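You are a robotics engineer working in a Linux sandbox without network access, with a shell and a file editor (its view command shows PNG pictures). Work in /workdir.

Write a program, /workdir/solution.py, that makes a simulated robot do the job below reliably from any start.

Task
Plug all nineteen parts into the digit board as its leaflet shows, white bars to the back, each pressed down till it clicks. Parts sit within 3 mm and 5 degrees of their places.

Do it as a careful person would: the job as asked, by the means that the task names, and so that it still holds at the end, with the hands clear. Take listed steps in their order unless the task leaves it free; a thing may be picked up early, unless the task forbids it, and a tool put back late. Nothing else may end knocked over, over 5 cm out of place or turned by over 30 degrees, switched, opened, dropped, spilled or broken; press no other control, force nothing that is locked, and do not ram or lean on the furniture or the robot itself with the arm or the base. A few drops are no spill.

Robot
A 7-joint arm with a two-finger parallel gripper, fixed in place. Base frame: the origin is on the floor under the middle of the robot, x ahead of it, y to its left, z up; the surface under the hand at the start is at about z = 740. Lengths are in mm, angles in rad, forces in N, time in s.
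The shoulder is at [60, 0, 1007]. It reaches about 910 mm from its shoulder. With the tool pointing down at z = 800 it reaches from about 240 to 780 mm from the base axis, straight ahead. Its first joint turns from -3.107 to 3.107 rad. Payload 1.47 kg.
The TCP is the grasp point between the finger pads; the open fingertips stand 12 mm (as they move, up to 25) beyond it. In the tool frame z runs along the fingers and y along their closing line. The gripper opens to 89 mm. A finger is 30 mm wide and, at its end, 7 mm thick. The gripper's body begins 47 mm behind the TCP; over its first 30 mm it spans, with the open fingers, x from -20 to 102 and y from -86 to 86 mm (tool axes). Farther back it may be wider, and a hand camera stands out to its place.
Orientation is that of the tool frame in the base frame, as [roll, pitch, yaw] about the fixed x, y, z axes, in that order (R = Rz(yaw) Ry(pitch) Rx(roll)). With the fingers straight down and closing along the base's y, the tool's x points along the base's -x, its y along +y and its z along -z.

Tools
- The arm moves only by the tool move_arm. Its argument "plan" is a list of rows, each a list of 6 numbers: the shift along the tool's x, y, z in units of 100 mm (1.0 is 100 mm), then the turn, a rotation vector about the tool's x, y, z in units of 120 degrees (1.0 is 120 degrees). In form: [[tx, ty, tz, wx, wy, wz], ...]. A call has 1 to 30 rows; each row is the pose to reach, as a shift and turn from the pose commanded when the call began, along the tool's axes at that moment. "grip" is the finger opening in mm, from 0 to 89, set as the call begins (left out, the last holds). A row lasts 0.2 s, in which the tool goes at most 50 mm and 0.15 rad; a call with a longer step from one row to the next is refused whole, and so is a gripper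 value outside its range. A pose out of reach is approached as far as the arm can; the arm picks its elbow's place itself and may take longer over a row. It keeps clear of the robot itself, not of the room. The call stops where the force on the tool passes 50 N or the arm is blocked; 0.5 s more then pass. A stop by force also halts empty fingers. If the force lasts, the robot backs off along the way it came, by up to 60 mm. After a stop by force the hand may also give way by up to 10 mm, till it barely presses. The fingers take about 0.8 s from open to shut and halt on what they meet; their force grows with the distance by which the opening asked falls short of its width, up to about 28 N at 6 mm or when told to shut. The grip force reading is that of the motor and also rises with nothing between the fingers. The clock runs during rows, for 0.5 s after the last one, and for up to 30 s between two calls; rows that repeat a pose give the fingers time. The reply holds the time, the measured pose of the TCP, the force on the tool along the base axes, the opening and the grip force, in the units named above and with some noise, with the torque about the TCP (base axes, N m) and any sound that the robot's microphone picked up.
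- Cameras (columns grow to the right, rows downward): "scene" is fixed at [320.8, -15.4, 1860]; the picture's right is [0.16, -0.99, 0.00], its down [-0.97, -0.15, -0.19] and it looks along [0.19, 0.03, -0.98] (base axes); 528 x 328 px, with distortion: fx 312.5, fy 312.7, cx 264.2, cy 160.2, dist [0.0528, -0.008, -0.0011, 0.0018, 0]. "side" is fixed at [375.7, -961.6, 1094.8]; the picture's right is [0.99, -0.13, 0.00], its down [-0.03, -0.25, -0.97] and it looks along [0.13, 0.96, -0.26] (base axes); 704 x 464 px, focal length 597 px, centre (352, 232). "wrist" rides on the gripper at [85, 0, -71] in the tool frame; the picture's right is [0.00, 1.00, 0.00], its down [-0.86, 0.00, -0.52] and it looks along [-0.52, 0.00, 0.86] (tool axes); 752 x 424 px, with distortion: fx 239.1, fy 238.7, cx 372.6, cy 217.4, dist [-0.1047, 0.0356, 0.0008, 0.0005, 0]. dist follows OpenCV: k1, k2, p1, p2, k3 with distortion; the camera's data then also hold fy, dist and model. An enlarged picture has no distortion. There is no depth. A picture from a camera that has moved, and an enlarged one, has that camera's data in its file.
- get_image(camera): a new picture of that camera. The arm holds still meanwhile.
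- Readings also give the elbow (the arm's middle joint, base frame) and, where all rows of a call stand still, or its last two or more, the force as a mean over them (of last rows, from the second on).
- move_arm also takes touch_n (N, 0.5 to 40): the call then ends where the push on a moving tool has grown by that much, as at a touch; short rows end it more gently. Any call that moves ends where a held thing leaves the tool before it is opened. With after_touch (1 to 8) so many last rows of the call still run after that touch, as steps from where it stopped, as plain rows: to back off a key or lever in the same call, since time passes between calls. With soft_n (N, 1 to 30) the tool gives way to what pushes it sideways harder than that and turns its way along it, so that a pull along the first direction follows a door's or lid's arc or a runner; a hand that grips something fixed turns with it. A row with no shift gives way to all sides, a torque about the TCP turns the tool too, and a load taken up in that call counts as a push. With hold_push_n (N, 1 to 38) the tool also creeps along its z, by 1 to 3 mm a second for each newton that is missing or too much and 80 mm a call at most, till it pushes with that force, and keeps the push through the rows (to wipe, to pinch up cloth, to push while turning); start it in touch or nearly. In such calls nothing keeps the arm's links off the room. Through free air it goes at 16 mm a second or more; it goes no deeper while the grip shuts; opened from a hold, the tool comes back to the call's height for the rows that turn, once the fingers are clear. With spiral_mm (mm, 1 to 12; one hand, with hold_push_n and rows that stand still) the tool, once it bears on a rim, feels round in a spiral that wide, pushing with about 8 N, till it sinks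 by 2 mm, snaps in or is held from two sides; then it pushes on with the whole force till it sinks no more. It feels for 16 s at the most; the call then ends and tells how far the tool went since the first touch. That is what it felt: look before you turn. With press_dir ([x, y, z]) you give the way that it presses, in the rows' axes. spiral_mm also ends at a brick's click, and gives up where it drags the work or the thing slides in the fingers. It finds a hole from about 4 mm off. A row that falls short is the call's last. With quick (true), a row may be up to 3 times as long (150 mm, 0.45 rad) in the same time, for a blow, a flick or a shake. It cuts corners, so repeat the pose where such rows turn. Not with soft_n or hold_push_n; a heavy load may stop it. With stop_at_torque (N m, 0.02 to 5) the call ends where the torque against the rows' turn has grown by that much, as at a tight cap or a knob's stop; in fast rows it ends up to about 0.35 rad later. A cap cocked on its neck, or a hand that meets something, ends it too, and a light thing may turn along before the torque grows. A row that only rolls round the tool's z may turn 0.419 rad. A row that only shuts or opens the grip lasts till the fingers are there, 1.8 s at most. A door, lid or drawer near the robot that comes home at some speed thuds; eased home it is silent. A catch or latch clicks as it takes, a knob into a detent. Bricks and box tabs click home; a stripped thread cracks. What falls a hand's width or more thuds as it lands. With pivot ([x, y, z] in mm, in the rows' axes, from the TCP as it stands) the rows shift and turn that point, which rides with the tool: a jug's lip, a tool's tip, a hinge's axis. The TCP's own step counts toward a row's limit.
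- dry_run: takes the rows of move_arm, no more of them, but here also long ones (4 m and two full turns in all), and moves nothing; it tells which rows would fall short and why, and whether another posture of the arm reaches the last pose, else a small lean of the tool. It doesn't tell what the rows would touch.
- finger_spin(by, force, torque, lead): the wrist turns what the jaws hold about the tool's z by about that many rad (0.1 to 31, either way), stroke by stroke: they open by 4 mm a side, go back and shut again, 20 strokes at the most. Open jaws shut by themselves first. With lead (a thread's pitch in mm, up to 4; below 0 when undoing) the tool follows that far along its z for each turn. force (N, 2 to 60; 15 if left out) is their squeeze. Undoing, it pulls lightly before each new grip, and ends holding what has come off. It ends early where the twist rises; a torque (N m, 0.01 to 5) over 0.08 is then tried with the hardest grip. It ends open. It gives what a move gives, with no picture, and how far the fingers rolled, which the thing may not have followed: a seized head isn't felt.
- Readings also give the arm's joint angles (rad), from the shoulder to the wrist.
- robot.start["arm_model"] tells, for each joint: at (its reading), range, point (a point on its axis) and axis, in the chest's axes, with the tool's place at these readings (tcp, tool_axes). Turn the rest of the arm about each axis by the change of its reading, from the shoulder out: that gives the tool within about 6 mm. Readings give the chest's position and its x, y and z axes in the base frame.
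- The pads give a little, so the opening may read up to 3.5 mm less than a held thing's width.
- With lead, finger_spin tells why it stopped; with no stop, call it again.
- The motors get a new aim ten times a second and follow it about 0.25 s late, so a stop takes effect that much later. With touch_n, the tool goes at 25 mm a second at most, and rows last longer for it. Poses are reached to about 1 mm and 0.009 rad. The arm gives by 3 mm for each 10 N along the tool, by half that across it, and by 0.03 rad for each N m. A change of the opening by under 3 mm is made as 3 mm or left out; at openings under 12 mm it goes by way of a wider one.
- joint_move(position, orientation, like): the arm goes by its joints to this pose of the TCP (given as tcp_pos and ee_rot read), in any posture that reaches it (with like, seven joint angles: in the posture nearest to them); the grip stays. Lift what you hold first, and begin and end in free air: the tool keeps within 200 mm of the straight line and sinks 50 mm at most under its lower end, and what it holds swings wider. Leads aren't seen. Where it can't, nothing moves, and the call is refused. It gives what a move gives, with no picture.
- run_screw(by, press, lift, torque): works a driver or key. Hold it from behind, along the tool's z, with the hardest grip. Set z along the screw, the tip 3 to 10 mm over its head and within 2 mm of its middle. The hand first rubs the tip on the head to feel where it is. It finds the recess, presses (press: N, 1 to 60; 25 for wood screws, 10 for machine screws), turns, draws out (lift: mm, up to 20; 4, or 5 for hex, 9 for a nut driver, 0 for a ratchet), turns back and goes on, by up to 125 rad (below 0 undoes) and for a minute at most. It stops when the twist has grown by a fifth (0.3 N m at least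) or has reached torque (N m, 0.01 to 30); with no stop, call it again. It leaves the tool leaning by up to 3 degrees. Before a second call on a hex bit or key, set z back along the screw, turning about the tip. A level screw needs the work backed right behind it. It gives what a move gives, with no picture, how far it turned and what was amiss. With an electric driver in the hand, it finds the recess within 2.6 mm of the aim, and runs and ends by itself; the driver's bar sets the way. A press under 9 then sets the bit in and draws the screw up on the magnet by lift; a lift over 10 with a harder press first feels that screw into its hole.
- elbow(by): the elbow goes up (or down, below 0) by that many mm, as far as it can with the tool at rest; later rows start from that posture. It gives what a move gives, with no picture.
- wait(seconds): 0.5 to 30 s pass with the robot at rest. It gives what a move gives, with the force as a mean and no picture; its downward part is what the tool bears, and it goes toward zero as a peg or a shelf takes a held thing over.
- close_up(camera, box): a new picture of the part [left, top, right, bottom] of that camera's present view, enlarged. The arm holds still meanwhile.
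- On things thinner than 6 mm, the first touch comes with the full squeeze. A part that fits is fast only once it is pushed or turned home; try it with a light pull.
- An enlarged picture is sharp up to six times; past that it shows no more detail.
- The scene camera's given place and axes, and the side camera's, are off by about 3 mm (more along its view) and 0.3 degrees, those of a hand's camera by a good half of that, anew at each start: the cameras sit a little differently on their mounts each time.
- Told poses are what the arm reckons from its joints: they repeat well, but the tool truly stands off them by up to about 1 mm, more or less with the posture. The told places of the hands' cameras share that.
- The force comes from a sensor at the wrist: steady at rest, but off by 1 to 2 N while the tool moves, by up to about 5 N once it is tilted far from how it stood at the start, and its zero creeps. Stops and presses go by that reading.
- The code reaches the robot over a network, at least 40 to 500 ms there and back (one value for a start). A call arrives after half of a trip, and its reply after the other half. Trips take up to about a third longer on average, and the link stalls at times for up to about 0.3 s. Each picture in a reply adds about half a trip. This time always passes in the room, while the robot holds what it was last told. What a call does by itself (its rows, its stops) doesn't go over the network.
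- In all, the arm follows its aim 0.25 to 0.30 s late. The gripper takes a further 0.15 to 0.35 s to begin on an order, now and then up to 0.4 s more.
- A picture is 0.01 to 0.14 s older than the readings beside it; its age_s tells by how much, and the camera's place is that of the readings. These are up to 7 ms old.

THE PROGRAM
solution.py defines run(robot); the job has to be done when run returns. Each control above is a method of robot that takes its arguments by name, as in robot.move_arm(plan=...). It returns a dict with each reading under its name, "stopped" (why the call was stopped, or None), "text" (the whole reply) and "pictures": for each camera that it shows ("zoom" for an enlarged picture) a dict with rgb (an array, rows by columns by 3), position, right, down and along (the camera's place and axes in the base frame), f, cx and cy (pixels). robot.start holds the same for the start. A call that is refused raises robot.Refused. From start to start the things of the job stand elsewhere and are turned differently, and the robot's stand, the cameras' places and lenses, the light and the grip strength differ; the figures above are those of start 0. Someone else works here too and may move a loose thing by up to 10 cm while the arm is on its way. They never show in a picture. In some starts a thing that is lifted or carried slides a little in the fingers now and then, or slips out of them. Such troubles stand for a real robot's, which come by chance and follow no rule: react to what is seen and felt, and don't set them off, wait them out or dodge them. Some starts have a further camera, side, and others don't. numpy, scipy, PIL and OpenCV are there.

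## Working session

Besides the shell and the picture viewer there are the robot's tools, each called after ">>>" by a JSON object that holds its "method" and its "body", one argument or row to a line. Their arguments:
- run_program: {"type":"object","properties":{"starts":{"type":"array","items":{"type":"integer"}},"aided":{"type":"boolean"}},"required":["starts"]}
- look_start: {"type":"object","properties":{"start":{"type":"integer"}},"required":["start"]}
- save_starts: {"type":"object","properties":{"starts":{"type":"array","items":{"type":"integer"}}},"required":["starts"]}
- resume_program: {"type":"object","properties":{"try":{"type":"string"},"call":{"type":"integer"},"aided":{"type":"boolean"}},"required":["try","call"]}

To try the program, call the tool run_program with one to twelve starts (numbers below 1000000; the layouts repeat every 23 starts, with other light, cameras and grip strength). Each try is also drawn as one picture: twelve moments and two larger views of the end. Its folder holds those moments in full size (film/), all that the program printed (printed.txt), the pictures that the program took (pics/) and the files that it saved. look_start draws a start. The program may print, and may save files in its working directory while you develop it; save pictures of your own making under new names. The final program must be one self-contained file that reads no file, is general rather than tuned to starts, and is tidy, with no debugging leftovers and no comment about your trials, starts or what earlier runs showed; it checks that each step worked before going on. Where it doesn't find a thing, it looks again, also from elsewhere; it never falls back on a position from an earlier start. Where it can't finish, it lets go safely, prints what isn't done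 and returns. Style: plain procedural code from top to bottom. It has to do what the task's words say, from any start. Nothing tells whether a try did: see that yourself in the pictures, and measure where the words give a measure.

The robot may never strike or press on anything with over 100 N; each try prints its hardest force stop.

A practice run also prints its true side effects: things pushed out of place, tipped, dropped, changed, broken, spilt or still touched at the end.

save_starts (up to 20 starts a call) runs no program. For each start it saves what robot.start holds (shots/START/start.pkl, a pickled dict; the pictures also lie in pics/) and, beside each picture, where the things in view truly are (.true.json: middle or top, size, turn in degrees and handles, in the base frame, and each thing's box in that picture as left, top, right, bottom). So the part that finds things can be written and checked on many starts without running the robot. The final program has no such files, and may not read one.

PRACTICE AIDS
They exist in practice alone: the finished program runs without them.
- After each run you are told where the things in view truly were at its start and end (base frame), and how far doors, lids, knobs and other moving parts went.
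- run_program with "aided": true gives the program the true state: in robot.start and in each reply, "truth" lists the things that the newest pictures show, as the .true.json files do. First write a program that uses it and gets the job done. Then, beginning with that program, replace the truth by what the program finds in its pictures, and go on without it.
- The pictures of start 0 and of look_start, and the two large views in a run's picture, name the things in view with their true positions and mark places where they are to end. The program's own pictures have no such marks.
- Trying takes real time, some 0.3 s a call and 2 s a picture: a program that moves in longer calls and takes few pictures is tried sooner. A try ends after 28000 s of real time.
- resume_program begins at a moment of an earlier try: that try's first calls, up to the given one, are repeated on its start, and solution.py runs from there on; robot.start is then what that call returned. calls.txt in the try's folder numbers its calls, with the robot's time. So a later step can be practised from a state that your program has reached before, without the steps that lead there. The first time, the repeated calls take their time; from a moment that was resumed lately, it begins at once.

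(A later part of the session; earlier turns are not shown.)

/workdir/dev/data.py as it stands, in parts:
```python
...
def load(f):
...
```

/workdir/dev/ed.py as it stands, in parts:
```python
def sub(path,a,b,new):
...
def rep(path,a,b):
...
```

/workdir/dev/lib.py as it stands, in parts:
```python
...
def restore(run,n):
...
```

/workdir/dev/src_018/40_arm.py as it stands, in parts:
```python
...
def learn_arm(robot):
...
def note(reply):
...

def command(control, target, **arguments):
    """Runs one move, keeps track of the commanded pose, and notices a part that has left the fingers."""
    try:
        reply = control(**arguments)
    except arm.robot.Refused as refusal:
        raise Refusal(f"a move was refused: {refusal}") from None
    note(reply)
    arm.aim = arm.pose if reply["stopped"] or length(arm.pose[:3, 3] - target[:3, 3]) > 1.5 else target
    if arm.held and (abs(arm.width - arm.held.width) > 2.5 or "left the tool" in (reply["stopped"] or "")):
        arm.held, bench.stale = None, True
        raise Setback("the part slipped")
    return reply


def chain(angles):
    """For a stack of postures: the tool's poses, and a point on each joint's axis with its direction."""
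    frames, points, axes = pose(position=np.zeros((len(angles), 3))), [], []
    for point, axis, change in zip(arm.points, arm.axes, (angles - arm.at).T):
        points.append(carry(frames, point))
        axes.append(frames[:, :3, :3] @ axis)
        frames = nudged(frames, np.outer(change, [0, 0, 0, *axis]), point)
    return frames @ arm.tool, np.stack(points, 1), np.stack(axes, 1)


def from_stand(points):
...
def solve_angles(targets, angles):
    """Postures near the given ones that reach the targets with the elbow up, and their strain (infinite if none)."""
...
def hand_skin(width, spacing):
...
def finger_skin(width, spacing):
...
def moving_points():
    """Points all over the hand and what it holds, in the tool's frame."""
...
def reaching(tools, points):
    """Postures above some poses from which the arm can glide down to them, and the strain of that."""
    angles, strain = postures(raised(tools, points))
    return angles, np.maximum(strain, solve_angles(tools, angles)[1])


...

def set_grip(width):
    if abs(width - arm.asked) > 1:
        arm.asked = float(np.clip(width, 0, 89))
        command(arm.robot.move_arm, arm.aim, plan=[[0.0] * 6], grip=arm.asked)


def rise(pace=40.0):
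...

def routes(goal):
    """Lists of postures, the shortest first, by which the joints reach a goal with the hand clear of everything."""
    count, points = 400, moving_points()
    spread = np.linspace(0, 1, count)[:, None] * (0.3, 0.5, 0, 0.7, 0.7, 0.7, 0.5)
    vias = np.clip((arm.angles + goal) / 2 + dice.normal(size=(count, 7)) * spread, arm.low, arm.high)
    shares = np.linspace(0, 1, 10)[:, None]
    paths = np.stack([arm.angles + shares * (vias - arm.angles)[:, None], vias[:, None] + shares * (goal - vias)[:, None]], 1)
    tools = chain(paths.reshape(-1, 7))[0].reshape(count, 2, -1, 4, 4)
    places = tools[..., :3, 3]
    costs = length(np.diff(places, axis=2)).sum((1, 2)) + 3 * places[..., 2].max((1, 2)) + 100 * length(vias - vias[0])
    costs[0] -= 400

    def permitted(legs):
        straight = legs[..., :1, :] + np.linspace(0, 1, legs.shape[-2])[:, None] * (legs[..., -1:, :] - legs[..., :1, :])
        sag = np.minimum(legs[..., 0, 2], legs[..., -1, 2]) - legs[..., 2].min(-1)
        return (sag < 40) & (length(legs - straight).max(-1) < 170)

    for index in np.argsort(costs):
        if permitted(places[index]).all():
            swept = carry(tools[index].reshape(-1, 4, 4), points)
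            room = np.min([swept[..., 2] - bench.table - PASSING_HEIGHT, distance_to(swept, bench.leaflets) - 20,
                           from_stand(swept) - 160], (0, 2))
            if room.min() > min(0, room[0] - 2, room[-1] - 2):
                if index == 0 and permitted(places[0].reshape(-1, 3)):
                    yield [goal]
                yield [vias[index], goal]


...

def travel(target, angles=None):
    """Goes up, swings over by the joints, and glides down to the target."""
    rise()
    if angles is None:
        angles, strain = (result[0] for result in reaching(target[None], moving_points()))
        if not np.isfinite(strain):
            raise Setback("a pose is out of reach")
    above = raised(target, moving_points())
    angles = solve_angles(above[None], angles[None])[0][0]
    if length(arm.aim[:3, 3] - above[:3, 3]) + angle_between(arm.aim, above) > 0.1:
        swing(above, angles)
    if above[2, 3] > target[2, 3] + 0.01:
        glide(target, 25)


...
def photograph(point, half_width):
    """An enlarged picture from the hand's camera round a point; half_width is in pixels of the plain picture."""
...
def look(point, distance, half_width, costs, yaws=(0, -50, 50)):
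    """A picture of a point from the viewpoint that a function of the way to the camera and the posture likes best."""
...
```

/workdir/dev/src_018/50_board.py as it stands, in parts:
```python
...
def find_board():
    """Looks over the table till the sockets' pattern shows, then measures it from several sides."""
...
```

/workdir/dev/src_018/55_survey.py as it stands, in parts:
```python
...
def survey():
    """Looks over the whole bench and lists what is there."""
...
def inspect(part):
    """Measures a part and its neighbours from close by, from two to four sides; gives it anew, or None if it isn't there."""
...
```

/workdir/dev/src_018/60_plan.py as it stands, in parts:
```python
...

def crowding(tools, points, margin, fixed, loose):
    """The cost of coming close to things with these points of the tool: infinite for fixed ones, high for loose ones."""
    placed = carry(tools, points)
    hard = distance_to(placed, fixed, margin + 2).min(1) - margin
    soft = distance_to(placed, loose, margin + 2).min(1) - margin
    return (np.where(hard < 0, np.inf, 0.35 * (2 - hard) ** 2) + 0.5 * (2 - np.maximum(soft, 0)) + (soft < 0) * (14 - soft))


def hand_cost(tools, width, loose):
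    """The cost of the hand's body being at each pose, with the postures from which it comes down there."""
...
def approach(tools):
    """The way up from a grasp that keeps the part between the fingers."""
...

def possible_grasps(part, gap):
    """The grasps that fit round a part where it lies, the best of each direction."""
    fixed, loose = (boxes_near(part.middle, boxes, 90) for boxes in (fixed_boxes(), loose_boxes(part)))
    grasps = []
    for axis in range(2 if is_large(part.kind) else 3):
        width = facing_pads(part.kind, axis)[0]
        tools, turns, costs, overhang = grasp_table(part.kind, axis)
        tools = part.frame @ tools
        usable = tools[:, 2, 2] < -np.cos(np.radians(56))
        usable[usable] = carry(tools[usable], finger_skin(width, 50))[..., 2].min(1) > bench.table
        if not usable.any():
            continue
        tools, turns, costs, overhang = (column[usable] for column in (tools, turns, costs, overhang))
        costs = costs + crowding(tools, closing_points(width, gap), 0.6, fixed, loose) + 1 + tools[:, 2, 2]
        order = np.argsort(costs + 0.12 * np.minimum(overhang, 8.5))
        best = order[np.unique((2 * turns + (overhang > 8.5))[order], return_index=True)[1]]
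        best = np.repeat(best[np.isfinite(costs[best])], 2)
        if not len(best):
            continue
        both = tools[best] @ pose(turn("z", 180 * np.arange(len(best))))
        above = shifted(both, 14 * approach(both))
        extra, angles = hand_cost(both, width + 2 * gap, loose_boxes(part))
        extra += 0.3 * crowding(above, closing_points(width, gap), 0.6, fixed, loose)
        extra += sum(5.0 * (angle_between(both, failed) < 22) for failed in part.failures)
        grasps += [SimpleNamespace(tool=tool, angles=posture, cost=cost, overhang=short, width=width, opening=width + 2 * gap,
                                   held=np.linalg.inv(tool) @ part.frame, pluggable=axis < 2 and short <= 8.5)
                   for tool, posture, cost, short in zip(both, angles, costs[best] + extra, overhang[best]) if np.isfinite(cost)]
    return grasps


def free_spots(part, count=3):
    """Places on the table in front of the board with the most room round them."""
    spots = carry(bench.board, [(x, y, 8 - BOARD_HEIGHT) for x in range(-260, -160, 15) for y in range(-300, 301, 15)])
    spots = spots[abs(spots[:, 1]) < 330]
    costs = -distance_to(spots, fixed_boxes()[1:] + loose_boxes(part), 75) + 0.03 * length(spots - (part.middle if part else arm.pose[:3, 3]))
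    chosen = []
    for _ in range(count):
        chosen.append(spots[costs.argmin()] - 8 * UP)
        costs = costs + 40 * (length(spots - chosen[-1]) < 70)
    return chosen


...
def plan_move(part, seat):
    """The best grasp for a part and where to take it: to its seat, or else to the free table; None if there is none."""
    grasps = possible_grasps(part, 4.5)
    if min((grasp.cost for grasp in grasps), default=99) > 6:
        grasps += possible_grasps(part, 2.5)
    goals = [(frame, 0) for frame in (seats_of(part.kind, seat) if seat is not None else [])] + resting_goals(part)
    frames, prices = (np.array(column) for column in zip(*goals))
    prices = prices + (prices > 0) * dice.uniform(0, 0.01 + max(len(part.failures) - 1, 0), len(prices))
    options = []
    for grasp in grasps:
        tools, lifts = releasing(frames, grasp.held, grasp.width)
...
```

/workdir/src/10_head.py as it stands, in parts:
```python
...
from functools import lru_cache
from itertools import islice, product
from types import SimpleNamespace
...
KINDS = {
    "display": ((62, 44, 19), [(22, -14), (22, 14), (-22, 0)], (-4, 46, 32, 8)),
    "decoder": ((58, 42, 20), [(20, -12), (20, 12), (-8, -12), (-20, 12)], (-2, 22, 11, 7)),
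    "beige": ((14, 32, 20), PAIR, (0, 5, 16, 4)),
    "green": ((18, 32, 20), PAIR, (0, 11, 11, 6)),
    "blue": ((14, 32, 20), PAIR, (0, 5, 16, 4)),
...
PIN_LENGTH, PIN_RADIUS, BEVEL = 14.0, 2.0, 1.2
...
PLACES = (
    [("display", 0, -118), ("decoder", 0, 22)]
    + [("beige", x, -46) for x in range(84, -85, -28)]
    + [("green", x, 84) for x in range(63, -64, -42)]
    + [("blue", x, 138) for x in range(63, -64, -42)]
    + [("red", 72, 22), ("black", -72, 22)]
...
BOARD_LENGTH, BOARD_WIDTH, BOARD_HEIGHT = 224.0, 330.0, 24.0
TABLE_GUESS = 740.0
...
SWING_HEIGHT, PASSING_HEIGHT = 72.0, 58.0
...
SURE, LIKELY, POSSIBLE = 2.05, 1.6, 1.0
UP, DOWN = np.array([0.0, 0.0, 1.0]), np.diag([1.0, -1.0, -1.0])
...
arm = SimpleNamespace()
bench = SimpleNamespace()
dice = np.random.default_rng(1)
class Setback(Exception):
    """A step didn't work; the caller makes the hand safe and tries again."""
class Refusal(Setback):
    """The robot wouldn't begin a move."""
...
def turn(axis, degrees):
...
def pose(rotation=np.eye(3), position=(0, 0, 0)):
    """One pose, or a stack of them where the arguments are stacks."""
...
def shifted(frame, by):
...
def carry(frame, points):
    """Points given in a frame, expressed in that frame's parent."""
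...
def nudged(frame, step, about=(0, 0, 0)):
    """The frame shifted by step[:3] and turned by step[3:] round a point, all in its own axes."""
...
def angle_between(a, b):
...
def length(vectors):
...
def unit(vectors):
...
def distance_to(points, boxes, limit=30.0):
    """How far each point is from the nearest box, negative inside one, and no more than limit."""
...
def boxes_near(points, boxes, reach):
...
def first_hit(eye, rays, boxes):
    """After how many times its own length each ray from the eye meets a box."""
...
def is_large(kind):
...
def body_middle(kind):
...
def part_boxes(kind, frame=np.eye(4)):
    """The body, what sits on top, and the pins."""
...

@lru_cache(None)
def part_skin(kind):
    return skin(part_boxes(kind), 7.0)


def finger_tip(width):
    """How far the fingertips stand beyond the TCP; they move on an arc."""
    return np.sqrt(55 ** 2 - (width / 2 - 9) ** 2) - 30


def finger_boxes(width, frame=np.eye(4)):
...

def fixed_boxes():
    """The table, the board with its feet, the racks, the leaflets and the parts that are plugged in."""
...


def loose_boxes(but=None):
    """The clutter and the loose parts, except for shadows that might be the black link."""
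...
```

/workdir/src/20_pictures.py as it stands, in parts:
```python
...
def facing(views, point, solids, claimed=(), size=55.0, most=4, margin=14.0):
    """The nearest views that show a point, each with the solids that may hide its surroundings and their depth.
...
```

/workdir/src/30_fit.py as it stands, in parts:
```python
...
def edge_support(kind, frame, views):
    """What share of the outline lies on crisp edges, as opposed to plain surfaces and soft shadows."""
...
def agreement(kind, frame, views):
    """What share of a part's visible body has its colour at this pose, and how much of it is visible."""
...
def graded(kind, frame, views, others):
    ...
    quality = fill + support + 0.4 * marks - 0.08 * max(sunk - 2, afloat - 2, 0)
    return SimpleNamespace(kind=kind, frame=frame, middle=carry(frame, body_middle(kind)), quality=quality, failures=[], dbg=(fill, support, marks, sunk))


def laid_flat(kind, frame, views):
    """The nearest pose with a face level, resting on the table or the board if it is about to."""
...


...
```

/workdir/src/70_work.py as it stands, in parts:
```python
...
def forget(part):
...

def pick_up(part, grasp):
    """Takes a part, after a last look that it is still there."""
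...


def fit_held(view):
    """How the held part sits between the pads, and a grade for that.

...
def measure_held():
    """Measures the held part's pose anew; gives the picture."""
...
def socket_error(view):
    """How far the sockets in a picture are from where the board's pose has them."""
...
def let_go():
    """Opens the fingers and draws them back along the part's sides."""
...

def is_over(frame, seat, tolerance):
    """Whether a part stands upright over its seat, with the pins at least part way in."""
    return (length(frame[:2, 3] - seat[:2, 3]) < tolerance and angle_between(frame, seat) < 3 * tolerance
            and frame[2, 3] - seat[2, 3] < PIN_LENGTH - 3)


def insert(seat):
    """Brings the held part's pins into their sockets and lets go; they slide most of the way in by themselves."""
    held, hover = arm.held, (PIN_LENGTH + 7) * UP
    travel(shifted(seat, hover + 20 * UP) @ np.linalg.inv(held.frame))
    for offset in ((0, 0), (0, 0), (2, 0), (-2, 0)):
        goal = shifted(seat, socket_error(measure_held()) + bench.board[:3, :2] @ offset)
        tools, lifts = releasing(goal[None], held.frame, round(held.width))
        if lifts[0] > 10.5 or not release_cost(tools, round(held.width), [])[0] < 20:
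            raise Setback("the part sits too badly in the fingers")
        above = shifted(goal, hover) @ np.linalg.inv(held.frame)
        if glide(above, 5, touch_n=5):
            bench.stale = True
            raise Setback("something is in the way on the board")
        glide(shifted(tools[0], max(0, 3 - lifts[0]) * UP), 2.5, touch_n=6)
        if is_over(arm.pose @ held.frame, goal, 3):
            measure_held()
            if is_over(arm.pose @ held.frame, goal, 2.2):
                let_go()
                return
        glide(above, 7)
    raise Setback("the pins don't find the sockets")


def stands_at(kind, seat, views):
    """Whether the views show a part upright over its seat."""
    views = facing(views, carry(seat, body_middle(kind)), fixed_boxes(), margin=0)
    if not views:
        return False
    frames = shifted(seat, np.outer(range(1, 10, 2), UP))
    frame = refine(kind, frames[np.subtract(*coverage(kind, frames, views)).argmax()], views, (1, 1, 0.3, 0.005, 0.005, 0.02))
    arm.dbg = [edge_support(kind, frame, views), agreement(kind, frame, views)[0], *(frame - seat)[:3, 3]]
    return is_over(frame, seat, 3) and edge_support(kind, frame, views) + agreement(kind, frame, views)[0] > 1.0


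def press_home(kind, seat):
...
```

View /tmp/o.png

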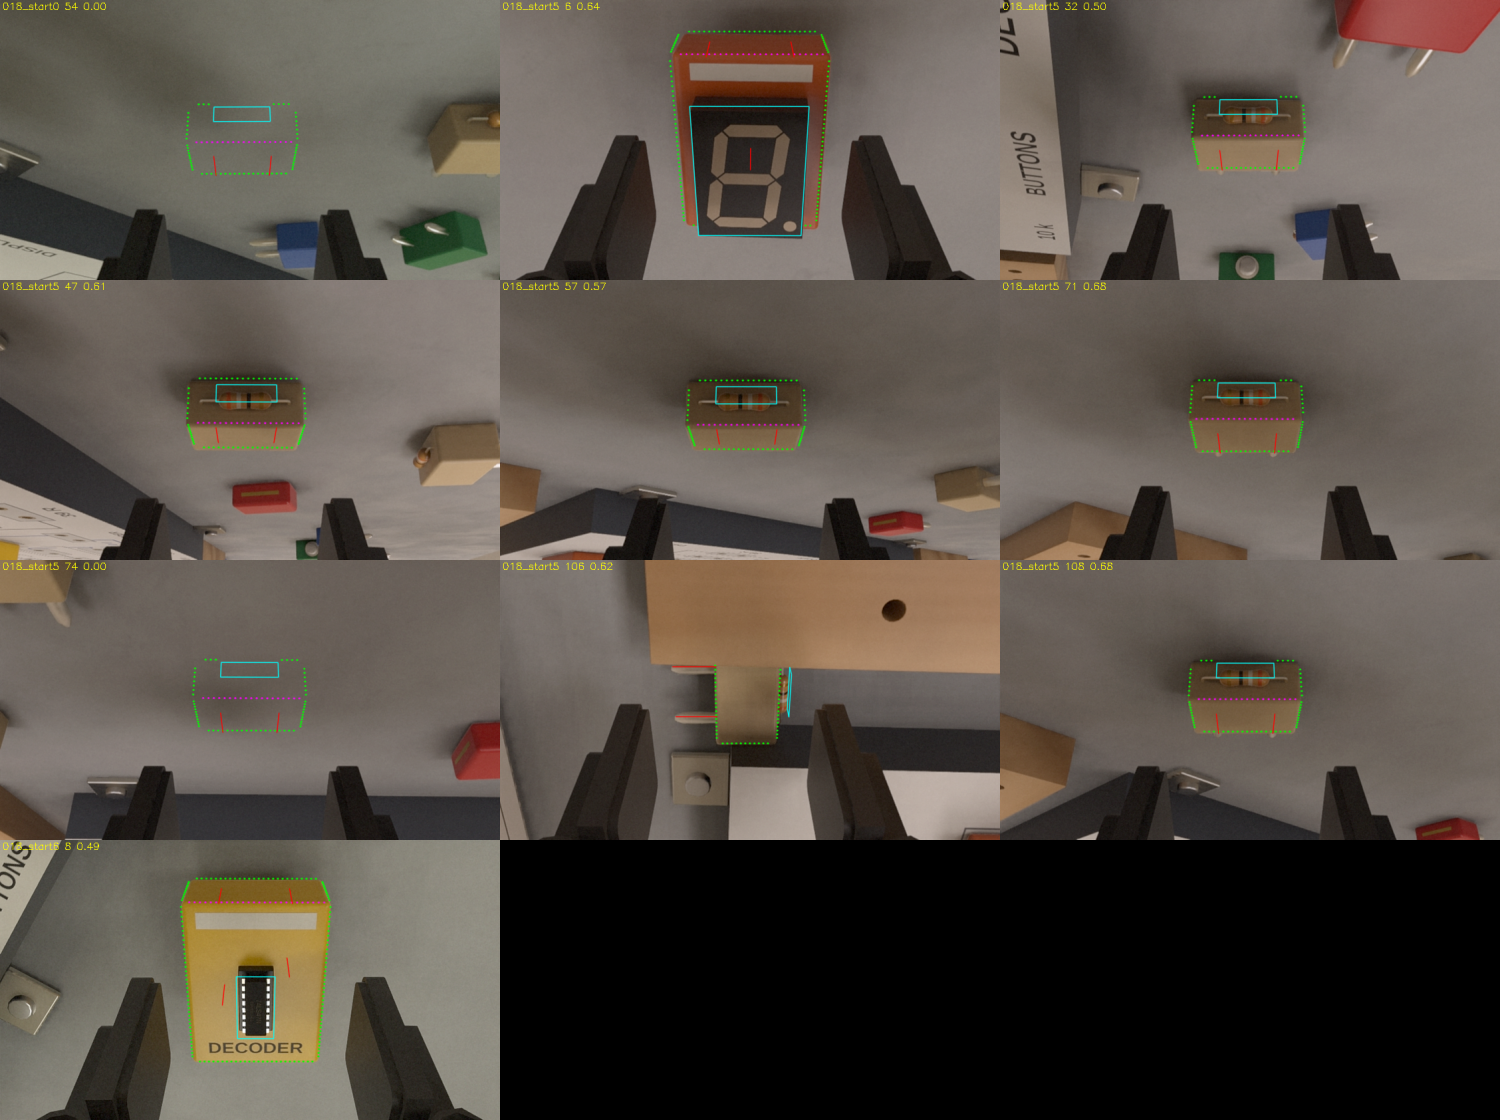

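```bash
cd /workdir/dev; python3 - <<'E'
from ed import *
rep('10_head.py','from itertools import islice, product','from itertools import product')
# ---- arm
sub('40_arm.py','def command','def chain','''def command(control, target, **arguments):
    """Runs one move, keeps track of the commanded pose, and notices a part that has left the fingers."""
    try:
        reply = control(**arguments)
    except arm.robot.Refused as refusal:
        raise Refusal(f"a move was refused: {refusal}") from None
    note(reply)
    if not reply["stopped"] and "hold_push_n" not in arguments and length(arm.pose[:3, 3] - target[:3, 3]) > 1.5:
        note(arm.robot.wait(seconds=1))
    arm.aim = arm.pose if reply["stopped"] or length(arm.pose[:3, 3] - target[:3, 3]) > 1.5 else target
    if arm.held and arm.width < arm.held.width - 3:
        arm.held, bench.stale = None, bench.stale or over_board(arm.pose[:3, 3], 50)
        raise Setback("the part slipped")
    return reply


''')
sub('40_arm.py','    return angles, np.maximum(strain, solve_angles','def set_grip','''    below, strain_below = solve_angles(tools, angles)
    return angles, np.maximum(strain, strain_below) + 3 * np.maximum(abs(below - angles).max(1) - 0.5, 0)


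def follow(path, **options):
    """Takes the tool through some poses, one to a row; tells whether a touch ended that."""
    ways = np.linalg.inv(arm.aim) @ path
    rows = np.hstack([ways[:, :3, 3] / 100, np.degrees(Rotation.from_matrix(ways[:, :3, :3]).as_rotvec()) / 120])
    stopped = command(arm.robot.move_arm, path[-1], plan=rows.tolist(), **options)["stopped"]
    if (stopped and "touch_n" not in options) or (not stopped and length(arm.pose[:3, 3] - path[-1, :3, 3]) > 8):
        raise Setback("the hand didn't get where it was sent")
    return bool(stopped)


def glide(target, pace=40.0, **options):
    """A straight move of the tool, pace mm to a row; tells whether a touch ended it."""
    way = np.linalg.inv(arm.aim) @ target
    step = np.r_[way[:3, 3], Rotation.from_matrix(way[:3, :3]).as_rotvec()]
    count = int(min(30, 1 + max(length(step[:3]) / pace, length(step[3:]) / 0.1)))
    return follow(nudged(arm.aim, np.outer(np.arange(1, count + 1) / count, step)), **options)


''')
sub('40_arm.py','def routes','def travel','''def route_to(goal):
    """The postures through which the joints reach a goal with the hand clear of everything."""
    count, points = 400, moving_points()
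    spread = np.linspace(0, 1, count)[:, None] * (0.3, 0.5, 0, 0.7, 0.7, 0.7, 0.5)
    vias = np.clip((arm.angles + goal) / 2 + dice.normal(size=(count, 7)) * spread, arm.low, arm.high)
    shares = np.linspace(0, 1, 10)[:, None]
    paths = np.stack([arm.angles + shares * (vias - arm.angles)[:, None], vias[:, None] + shares * (goal - vias)[:, None]], 1)
    tools = chain(paths.reshape(-1, 7))[0].reshape(count, 2, -1, 4, 4)
    places = tools[..., :3, 3]

    def permitted(legs):
        straight = legs[..., :1, :] + np.linspace(0, 1, legs.shape[-2])[:, None] * (legs[..., -1:, :] - legs[..., :1, :])
        sag = np.minimum(legs[..., 0, 2], legs[..., -1, 2]) - legs[..., 2].min(-1)
        return (sag < 40) & (length(legs - straight).max(-1) < 170)

    costs = length(np.diff(places, axis=2)).sum((1, 2)) + 3 * places[..., 2].max((1, 2)) + 100 * length(vias - vias[0])
    costs += 2000 * ~permitted(places).all(1) - 400 * (np.arange(count) == 0)
    for index in np.argsort(costs):
        swept = carry(tools[index].reshape(-1, 4, 4), points)
        room = np.min([swept[..., 2] - bench.table - PASSING_HEIGHT, distance_to(swept, bench.leaflets) - 20,
                       from_stand(swept) - 160], (0, 2))
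        if room.min() > min(0, room[0] - 2, room[-1] - 2):
            return [goal] if index == 0 and permitted(places[0].reshape(-1, 3)) else [vias[index], goal]
    raise Setback("no clear way was found")


def trace(target, angles):
    """Follows the way of a joint move in rows, which may fold the arm further."""
    tools = chain(np.linspace(arm.angles, angles, 300))[0]
    steps = np.maximum(length(np.diff(tools[:, :3, 3], axis=0)) / 36, angle_between(tools[1:], tools[:-1]) / 6.5)
    path = np.concatenate([tools[1:][np.diff(np.floor(np.cumsum(steps)), prepend=0) > 0], target[None]])
    for first in range(0, len(path), 20):
        follow(path[first:first + 20])


def swing(target, angles):
    """Moves by the joints to a pose in free air."""
    for posture in route_to(angles):
        tool = target if posture is angles else chain(posture[None])[0][0]
        place, orientation = tool[:3, 3].tolist(), Rotation.from_matrix(tool[:3, :3]).as_euler("xyz").tolist()
        try:
            if command(arm.robot.joint_move, tool, position=place, orientation=orientation, like=posture.tolist())["stopped"]:
                raise Setback("a swing was stopped")
        except Refusal:
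            trace(tool, posture)


''')
rep('10_head.py','''def fixed_boxes():''','''def over_board(point, margin):
    return bool((abs(carry(np.linalg.inv(bench.board), point)[:2]) - margin < (BOARD_LENGTH / 2, BOARD_WIDTH / 2)).all())


def new_part(kind, frame, quality, failures=()):
    """A loose part; its failures are the tool's poses with which it has been tried."""
    return SimpleNamespace(kind=kind, frame=frame, middle=carry(frame, body_middle(kind)), quality=quality, failures=list(failures))


def fixed_boxes():''')
sub('30_fit.py','    return SimpleNamespace(kind=kind, frame=frame, middle','def laid_flat','''    return new_part(kind, frame, quality)


''')
# ---- plan
sub('60_plan.py','@lru_cache(None)\ndef closing_points','def crowding','''@lru_cache(None)
def closing_points(width, gap):
    """Points on the ends of the fingers, open and shut."""
    reach = finger_tip(width) - finger_tip(width + 2 * gap)
    opened, shut = finger_skin(width + 2 * gap, 7.5) + max(reach, 0) * UP, finger_skin(width, 7.5)
    points = np.vstack([opened, shut[(shut[:, 2] > finger_tip(width) - 1) | (abs(shut[:, 1]) < width / 2 + 1)]])
    return points[points[:, 2] > finger_tip(width) - 30]


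''')
sub('60_plan.py','def free_spots',None,'''def free_spots(part):
    """Three places on the table in front of the board with the most room round them."""
    spots = carry(bench.board, [(x, y, 8 - BOARD_HEIGHT) for x in range(-245, -160, 15) for y in range(-300, 301, 15)])
    spots = spots[abs(spots[:, 1]) < 330]
    costs = 0.03 * length(spots - part.middle) - distance_to(spots, fixed_boxes()[1:] + loose_boxes(part), 75)
    chosen = []
    for _ in range(3):
        chosen.append(spots[costs.argmin()] - 8 * UP)
        costs = costs + 40 * (length(spots - chosen[-1]) < 70)
    return chosen


def resting_goals(part):
    """Poses on the free table from which a part is easier to plug in, with their prices."""
    if is_large(part.kind):
        rests = [(turn("z", yaw), 6) for yaw in range(0, 360, 45)]
        rests += [(turn("y", 90) @ turn("z", roll), 10) for roll in range(0, 360, 90)]
    else:
        rests = [(turn("y", 90) @ turn("z", roll), 6 + 4 * (roll % 180 > 0)) for roll in (0, 180, 48, -48, 132, -132)]
        rests += [(turn("y", 45) @ turn("z", roll), 10) for roll in (0, 180)]
    goals, loose = [], loose_boxes(part)
    for spot, heading in product(free_spots(part), (65, 90, 115, -65, -90, -115)):
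        facing_way = turn("z", np.degrees(np.arctan2(*(spot - arm.points[0])[1::-1])) + heading)
        cramped = (0.1 * (40 - distance_to(spot + facing_way @ (140, 0, 25), fixed_boxes()[1:] + loose, 40))
                   + 0.05 * (60 - distance_to(spot + 8 * UP, loose, 60)))
        for rotation, price in rests:
            points = part_skin(part.kind) @ (facing_way @ rotation).T
            frame = pose(facing_way @ rotation, spot - (*points[:, :2].mean(0), points[:, 2].min()))
            goals.append((frame, price + cramped + dice.uniform(0, 0.01 + max(len(part.failures) - 1, 0))))
    return goals


def seats_of(kind, seat):
    return [seat] if is_large(kind) else [seat, seat @ pose(turn("z", 180))]


def releasing(goals, held, width):
    """The tool's poses that bring a held part to its goals, lifted till the fingers clear the surface; and the lifts."""
    tools = goals @ np.linalg.inv(held)
    surface = np.where(distance_to(goals[:, :3, 3], fixed_boxes()[1:2]) < 1, bench.board[2, 3], bench.table)
    lifts = np.maximum(surface + 1.5 - carry(tools, closing_points(width, 5))[..., 2].min(1), 0)
    return shifted(tools, lifts[:, None] * UP), lifts


def release_cost(tools, width, loose):
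    fingers = np.vstack([finger_skin(width, 7.5), finger_skin(width + 10, 7.5)])
    return crowding(tools, fingers, 0.6, fixed_boxes()[2:], loose) + hand_cost(tools, width + 10, loose)[0]


def best_move(part, grasps, goals):
    """The cheapest pair of a grasp and a goal, or None; goals without a price are seats."""
    frames, prices = (np.array(column) for column in zip(*goals))
    options = []
    for grasp in grasps:
        tools, lifts = releasing(frames, grasp.held, grasp.width)
        slant = np.degrees(np.arccos(unit(carry(np.linalg.inv(grasp.held), arm.camera[:3, 3]))[2]))
        awkward = 0.6 * (1 + tools[:, 2, 2]) + 0.05 * max(0, slant - 40) if is_large(part.kind) else 0.1 * max(0, slant - 40)
        costs = grasp.cost + prices + 0.12 * lifts + (prices == 0) * (awkward + 0.03 * max(0, 16 - slant))
        usable = (tools[:, 2, 2] < -np.cos(np.radians(63))) & np.where(prices == 0, grasp.pluggable, lifts < 14)
        options += [(costs[k], grasp, k, tools[k]) for k in np.flatnonzero(usable)]
    options.sort(key=lambda option: option[0])
    best = None
    for first in range(0, min(len(options), 600), 40):
        batch = options[first:first + 40]
        if best and batch[0][0] > best.cost - 0.5:
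            break
        for width in {grasp.width for _, grasp, _, _ in batch}:
            alike = [option for option in batch if option[1].width == width]
            extras = release_cost(np.array([option[3] for option in alike]), width, loose_boxes(part))
            for (cost, grasp, k, _), extra in zip(alike, extras):
                if cost + extra < (best.cost if best else np.inf):
                    best = SimpleNamespace(cost=cost + extra, grasp=grasp, goal=frames[k], plugs=prices[k] == 0)
    return best


def plan_move(part, seats):
    """The best grasp for a part and where to take it: to one of the seats, or else to the free table."""
    grasps = possible_grasps(part, 4.5)
    if min((grasp.cost for grasp in grasps), default=99) > 6:
        grasps += possible_grasps(part, 2.5)
    return best_move(part, grasps, [(seat, 0) for seat in seats] + resting_goals(part))


def fingertip_poses(part):
    """Poses of the tool with the shut fingertips on top of a part, their postures and costs; the best first."""
    leans = np.array([turn("z", heading) @ turn("y", lean) @ turn("z", roll) @ DOWN for heading in range(0, 360, 15)
                      for lean in (0, 12, 25, 38, 50) for roll in range(0, 360 if lean else 1, 90)])
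    tips = carry(pose(leans), finger_skin(0, 7.5))
    lowest = tips[..., 2:] < tips[..., 2:].min(1, keepdims=True) + 0.2
    top = part.middle + (60 - first_hit(part.middle + 60 * UP, -UP, part_boxes(part.kind, part.frame))) * UP
    tools = pose(leans, top - (tips * lowest).sum(1) / lowest.sum(1))
    costs, angles = hand_cost(tools, 0, loose_boxes(part))
    costs += crowding(tools, finger_skin(0, 7.5), 1.0, fixed_boxes(), loose_boxes(part)) + 6 * (1 + tools[:, 2, 2])
    costs += sum(3.0 * (angle_between(tools, failed) < 22) for failed in part.failures)
    return [(tools[k], angles[k], costs[k]) for k in np.argsort(costs)[:12] if np.isfinite(costs[k])]


def plan_drag(part):
    """How to draw a part that is hard to grasp into the open, under the fingertips; None if there is no way."""
    fixed, loose, pressings = fixed_boxes(), loose_boxes(part), fingertip_poses(part)
    surface, shares = carry(part.frame, part_skin(part.kind)), np.linspace(0, 1, 13)[1:, None]
    sides = surface[surface[:, 2] > surface[:, 2].min() + 2.5]
    ways = np.array([turn("z", heading) @ (reach, 0, 0) for heading in range(0, 360, 10) for reach in (25, 45, 70, 100, 140)])
    swept = sides + (ways[:, None] * shares)[:, :, None]
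    rubbing = np.maximum(min(distance_to(sides, fixed).min(), 2) - distance_to(swept, fixed, 2).min((1, 2)), 0)
    costs = (length(ways) / 25 + 2 * rubbing ** 2 + 4 * (distance_to(swept, loose, 2).min((1, 2)) < 0)
             + 6 * (distance_to(surface + ways[:, None], fixed).min(1) > 3) + dice.uniform(0, 0.5 * len(part.failures), len(ways))
             - distance_to(swept[:, -1], fixed[1:] + loose, 25).min(1) / 6 + from_stand(part.middle + ways) / 50)
    best = None
    for index in np.argsort(np.where(rubbing < 2, costs, np.inf))[:min(12, (rubbing < 2).sum()) * bool(pressings)]:
        tools = np.array([shifted(tool, ways[index] * shares[2::3]) for tool, _, _ in pressings]).reshape(-1, 4, 4)
        clear = hand_cost(tools, 0, [])[0] + crowding(tools, finger_skin(0, 7.5), 1.0, fixed, [])
        totals = costs[index] + clear.reshape(len(pressings), -1).max(1) + [cost for _, _, cost in pressings]
        moved = new_part(part.kind, shifted(part.frame, ways[index]), part.quality)
        cost = totals.min() + min([15] + [grasp.cost for grasp in possible_grasps(moved, 4.5, loose)])
        if cost < (best.cost if best else np.inf):
            tool, angles, _ = pressings[totals.argmin()]
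            best = SimpleNamespace(cost=cost, tool=tool, angles=angles, way=ways[index])
    return best
''')
rep('60_plan.py','''def possible_grasps(part, gap):
    """The grasps that fit round a part where it lies, the best of each direction."""
    fixed, loose = (boxes_near(part.middle, boxes, 90) for boxes in (fixed_boxes(), loose_boxes(part)))''','''def possible_grasps(part, gap, others):
    """The grasps that fit round a part where it lies among other loose things, the best of each direction."""
    fixed, loose = (boxes_near(part.middle, boxes, 90) for boxes in (fixed_boxes(), others))''')
rep('60_plan.py','hand_cost(both, width + 2 * gap, loose_boxes(part))','hand_cost(both, width + 2 * gap, others)')
rep('60_plan.py','possible_grasps(part, 4.5)','possible_grasps(part, 4.5, loose_boxes(part))')
rep('60_plan.py','possible_grasps(part, 2.5)','possible_grasps(part, 2.5, loose_boxes(part))')
# ---- work
sub('70_work.py','def pick_up','def fit_held','''def close_in(part, tool, angles, width):
    """Brings the hand just above a pose at a part, and takes a last look that the part is still there."""
    part.failures.append(tool)
    set_grip(width)
    travel(shifted(tool, 30 * approach(tool)), angles)
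    views = facing([photograph(part.middle, 125)], part.middle, fixed_boxes() + loose_boxes(part), margin=0)
    fill, visible = agreement(part.kind, part.frame, views) if views else (1, 0)
    if visible > 0.3 and fill + edge_support(part.kind, part.frame, views) < 0.6 and len(part.failures) < 5:
        raise Setback("the part isn't where it was")


def pick_up(part, grasp):
    close_in(part, grasp.tool, grasp.angles, grasp.opening)
    glide(grasp.tool, 4, touch_n=4)
    if length(arm.pose[:3, 3] - grasp.tool[:3, 3]) > 3:
        raise Setback("the fingers met something on the way down")
    set_grip(grasp.width - 9)
    if abs(arm.width - grasp.width) > 3:
        set_grip(max(grasp.opening, arm.width + 6))
        raise Setback("the fingers didn't close on the part as planned")
    frame = np.linalg.inv(arm.pose) @ part.frame
    frame = pose(grasp.held[:3, :3], (frame[0, 3], grasp.held[1, 3], frame[2, 3]))
    arm.held = SimpleNamespace(kind=part.kind, frame=frame, width=arm.width, failures=part.failures)
    forget(part)
    rise(12)


def drag(part, plan):
    """Presses the shut fingertips lightly on a part and draws it along the table."""
    close_in(part, plan.tool, plan.angles, 0)
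    glide(shifted(plan.tool, 8 * UP), 5, touch_n=4)
    glide(shifted(plan.tool, -4 * UP), 1.5, touch_n=2.5)
    start = arm.pose
    if abs(start[2, 3] - plan.tool[2, 3]) > 3.5:
        raise Setback("the fingertips didn't come down on the part")
    glide(shifted(start, -1.5 * UP), 1)
    glide(shifted(arm.aim, plan.way), 4, touch_n=15)
    part.frame = shifted(part.frame, (arm.pose - start)[:3, 3] * (1, 1, 0))
    part.middle = carry(part.frame, body_middle(part.kind))
    rise(12)


''')
sub('70_work.py','def is_over',None,'''def is_over(frame, seat, tolerance):
    """Whether a part stands upright over its seat, with the pins at least part way in."""
    return (length(frame[:2, 3] - seat[:2, 3]) < tolerance and angle_between(frame, seat) < 3 * tolerance
            and frame[2, 3] - seat[2, 3] < PIN_LENGTH - 2)


def insert(seat):
    """Feels the held part's pins into their sockets and lets go; they slide most of the way in by themselves."""
    held, width, hover = arm.held, round(arm.held.width), (PIN_LENGTH + 7) * UP
    travel(shifted(seat, hover + 20 * UP) @ np.linalg.inv(held.frame))
    closing, hand = arm.aim[:3, 1], np.vstack([hand_skin(width + 10, 13), finger_skin(width + 10, 7.5)])
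    for along, across in ((0, 0), (0, 0), (2.5, 0), (-2.5, 0), (0, 2), (0, -2), (5, 0), (-5, 0)):
        goal = shifted(seat, socket_error(measure_held()) + along * np.cross(closing, UP) + across * closing)
        (tool,), (lift,) = releasing(goal[None], held.frame, width)
        tool = shifted(tool, max(0, 3 - lift) * UP)
        if lift > 10.5 or tool[2, 2] > -np.cos(np.radians(67)) or distance_to(carry(tool, hand), fixed_boxes()).min() < 0:
            raise Setback("the part sits too badly in the fingers")
        above = shifted(goal, hover) @ np.linalg.inv(held.frame)
        if glide(above, 5, touch_n=5):
            bench.stale = True
            raise Setback("something is in the way on the board")
        glide(tool, 2.5, touch_n=6)
        if arm.pose[2, 3] - tool[2, 3] < max(1.2, 8 - max(lift, 3)):
            measure_held()
            if is_over(arm.pose @ held.frame, goal, 2.5):
                let_go()
                return
        glide(above, 7)
    raise Setback("the pins don't find the sockets")


def press_home(kind, seat, seen):
    """Presses a part down with the fingertips, on either side of its resistor, button or chip, till it clicks.

    A part that was seen standing in its sockets may have clicked before.
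    """
    top = KINDS[kind][0][2] + (KINDS[kind][2][3] if kind == "display" else 0)
    seated = seat @ pose(DOWN, (0, 0, top + finger_tip(18)))
    rise()
    set_grip(18)
    travel(shifted(seated, 15 * UP))
    glide(shifted(seated, -4 * UP), 2, touch_n=2.5)
    home = False
    for force in (25, 34) if -2 < arm.pose[2, 3] - seated[2, 3] < 11 else ():
        reply = command(arm.robot.move_arm, arm.aim, plan=[[0.0] * 6] * 8, hold_push_n=force, soft_n=3)
        clicked = any(sound in reply["text"] for sound in ("snap", "click"))
        home = abs(arm.pose[2, 3] - seated[2, 3]) < (2.2 if clicked else 1.5 * (seen and force > 30))
        if home:
            break
    command(arm.robot.move_arm, shifted(arm.aim, 50 * UP), plan=[[0, 0, -0.1 * k, 0, 0, 0] for k in (1, 2, 3, 5)])
    if not home:
        raise Setback("the part didn't click home")


def set_down():
    """Lowers the held part till it touches, lets go, and notes where it lies."""
    held = arm.held
    drop = carry(arm.aim, moving_points())[:, 2].min() - bench.table
    glide(shifted(arm.aim, -drop * UP), 3, touch_n=3)
    bench.parts.append(new_part(held.kind, arm.pose @ held.frame, SURE, held.failures))
    let_go()


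def lay_down(goal):
    """Puts the held part on the free table."""
    (tool,), _ = releasing(goal[None], arm.held.frame, round(arm.held.width))
    travel(shifted(tool, 14 * UP))
    set_down()


def make_safe():
    """After a setback: puts down what the fingers still hold, on the free table if it can, and lifts the hand clear."""
    for attempt in range(6):
        try:
            rise(20)
            held = arm.held
            if not held:
                return
            part = new_part(held.kind, arm.pose @ held.frame, SURE, held.failures + [arm.pose] * attempt)
            grasp = SimpleNamespace(held=held.frame, width=round(held.width), cost=0, pluggable=False)
            move = best_move(part, [grasp], resting_goals(part))
            if move and attempt < 4:
                lay_down(move.goal)
            else:
                if attempt < 5:
                    travel(pose(DOWN, free_spots(part)[0] + 80 * UP))
                set_down()
        except Setback as setback:
            print(f"While clearing the hand: {setback}.")


# ---------------------------------------------------------------- the job

def next_part(kind):
    """The part to handle next: one that lies on the board, else the likeliest and nearest of the wanted kind."""
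    def rank(part):
        return (len(part.failures) / 2 - 3 * over_board(part.middle, -5) - 3 * min(part.quality, SURE)
                + length(part.middle - arm.pose[:3, 3]) / 600)

    strays = [part for part in bench.parts if over_board(part.middle, -5) and len(part.failures) < 6
              and part.quality > (LIKELY if part.kind == "black" else 1.3)]
    return min(strays + [part for part in bench.parts if part.kind == kind], default=None, key=rank)


def advance(part, seats):
    """Takes a part into one of the seats, or at least to where that will be easier; tells whether it is in."""
    move = plan_move(part, seats)
    if move is None or move.grasp.cost > 8 + 2 * len(part.failures):
        plan = plan_drag(part)
        if plan:
            drag(part, plan)
            return False
    if move is None:
        part.failures.append(np.eye(4))
        raise Setback("no grasp fits")
    pick_up(part, move.grasp)
    if move.plugs:
        insert(move.goal)
    else:
        lay_down(move.goal)
    return move.plugs


def fill_place(kind, seat):
    """Finds a part of this kind, plugs it in and presses it home; tells whether that worked."""
    seats, surveys = seats_of(kind, seat), 0
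    for _ in range(30):
        try:
            if bench.stale or next_part(kind) is None:
                surveys += 1
                if surveys > 5:
                    break
                survey()
            candidate = next_part(kind)
            part = candidate and inspect(candidate)
            if part is None or part.quality < LIKELY - 0.1:
                forget(part)
                bench.stale = candidate is None or (over_board(candidate.middle, 0) and candidate.quality > LIKELY)
                continue
            seen = part.kind == kind and any(is_over(part.frame, one, 2) for one in seats) and len(part.failures) % 3 < 2
            if seen or advance(part, seats if part.kind == kind else []):
                forget(part)
                standing = new_part(kind, seat, SURE, part.failures * seen + [np.eye(4)] * seen)
                bench.parts.append(standing)
                press_home(kind, seat, seen)
                forget(standing)
                bench.plugged.append((kind, seat))
                return True
        except Setback as setback:
            print(f"Trying again with the {kind} part: {setback}.")
            make_safe()
    return False


def check_board():
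    """Looks at the board from above, and strikes off the parts that aren't where they were plugged in."""
    set_grip(89)
    views = [view for y in (-80, 80) for view in look(carry(bench.board, (0, y, 0)), 280, 215, from_above)]
    for entry in list(bench.plugged):
        kind, seat = entry
        near = facing(views, carry(seat, body_middle(kind)), [], most=1)
        if near and agreement(kind, seat, near)[0] + edge_support(kind, seat, near) < 0.5:
            bench.plugged, bench.stale = [other for other in bench.plugged if other is not entry], True


def places_left():
    seats = [(kind, bench.board @ pose(position=(x, y, 0))) for kind, x, y in PLACES]
    return [(kind, seat) for kind, seat in seats if not any(np.allclose(seat, frame) for _, frame in bench.plugged)]


def run(robot):
    vars(bench).update(table=TABLE_GUESS, leaflets=[], racks=[], plugged=[], parts=[], clutter=[], stale=True)
    learn_arm(robot)
    if not find_board():
        print("Not done: the digit board wasn't found, so nothing is plugged in.")
        return
    for _ in range(2):
        for kind, seat in places_left():
            fill_place(kind, seat)
        check_board()
        if not places_left():
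            break
    for kind, seat in places_left():
        print(f"Not done: the {kind} part at {seat[:2, 3].round()}.")
''')
E
cat > p3.py <<'E'
from lib import *
for run,n in (('018_start0',95),('018_start0',200),('018_start5',52),('018_start5',202),('018_start6',90)):
    s=int(run.split('start')[1])%23
    learn_arm(SimpleNamespace(start=pickle.load(open(f'/workdir/shots/{s}/start.pkl','rb'))))
    d=restore(run,n); part=d['part']; t=time.time(); p=plan_drag(part)
    print(run,n,p and (round(p.cost,1),p.way,p.tool[:3,2],p.tool[:3,0],p.tool[:3,3],p.angles),time.time()-t)
E
OMP_NUM_THREADS=1 python3 p3.py
```

```text
018_start0 95 (np.float64(17.1), array([ 16.07, -19.15,   0.  ]), array([ 0.2 ,  0.05, -0.98]), array([-0.26,  0.97,  0.  ]), array([721.7 , 125.05, 782.76]), array([ 0.18,  0.66,  0.  ,  1.51,  0.02,  0.77, -1.67])) 6.796719074249268
018_start0 200 (np.float64(15.9), array([25.,  0.,  0.]), array([ 0.2 ,  0.05, -0.98]), array([-0.26,  0.97,  0.  ]), array([718.87, 184.58, 778.76]), array([ 0.27,  0.69, -0.  ,  1.44, -0.  ,  0.8 , -1.56])) 4.6247782707214355
018_start5 52 (np.float64(17.5), array([45.,  0.,  0.]), array([ 0.37, -0.21, -0.91]), array([ 0.78, -0.45,  0.42]), array([ 699.21, -322.84,  780.95]), array([-0.46,  0.7 , -0.  ,  1.56, -0.06,  0.46,  0.1 ])) 3.9016177654266357
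018_start5 202 (np.float64(31.9), array([-24.62,  -4.34,   0.  ]), array([ 0.66, -0.38, -0.64]), array([-0.5 , -0.87, -0.  ]), array([ 805.37, -387.58,  777.58]), array([-0.44,  1.11, -0.07,  1.13, -0.04,  0.03,  1.69])) 6.059918403625488
018_start6 90 (np.float64(17.8), array([-21.65,  12.5 ,   0.  ]), array([ 0.53,  0.31, -0.79]), array([ 0.5 , -0.87, -0.  ]), array([788.64, 386.98, 781.05]), array([0.49, 1.05, 0.  , 1.07, 0.06, 0.36, 1.48])) 6.612436294555664
```

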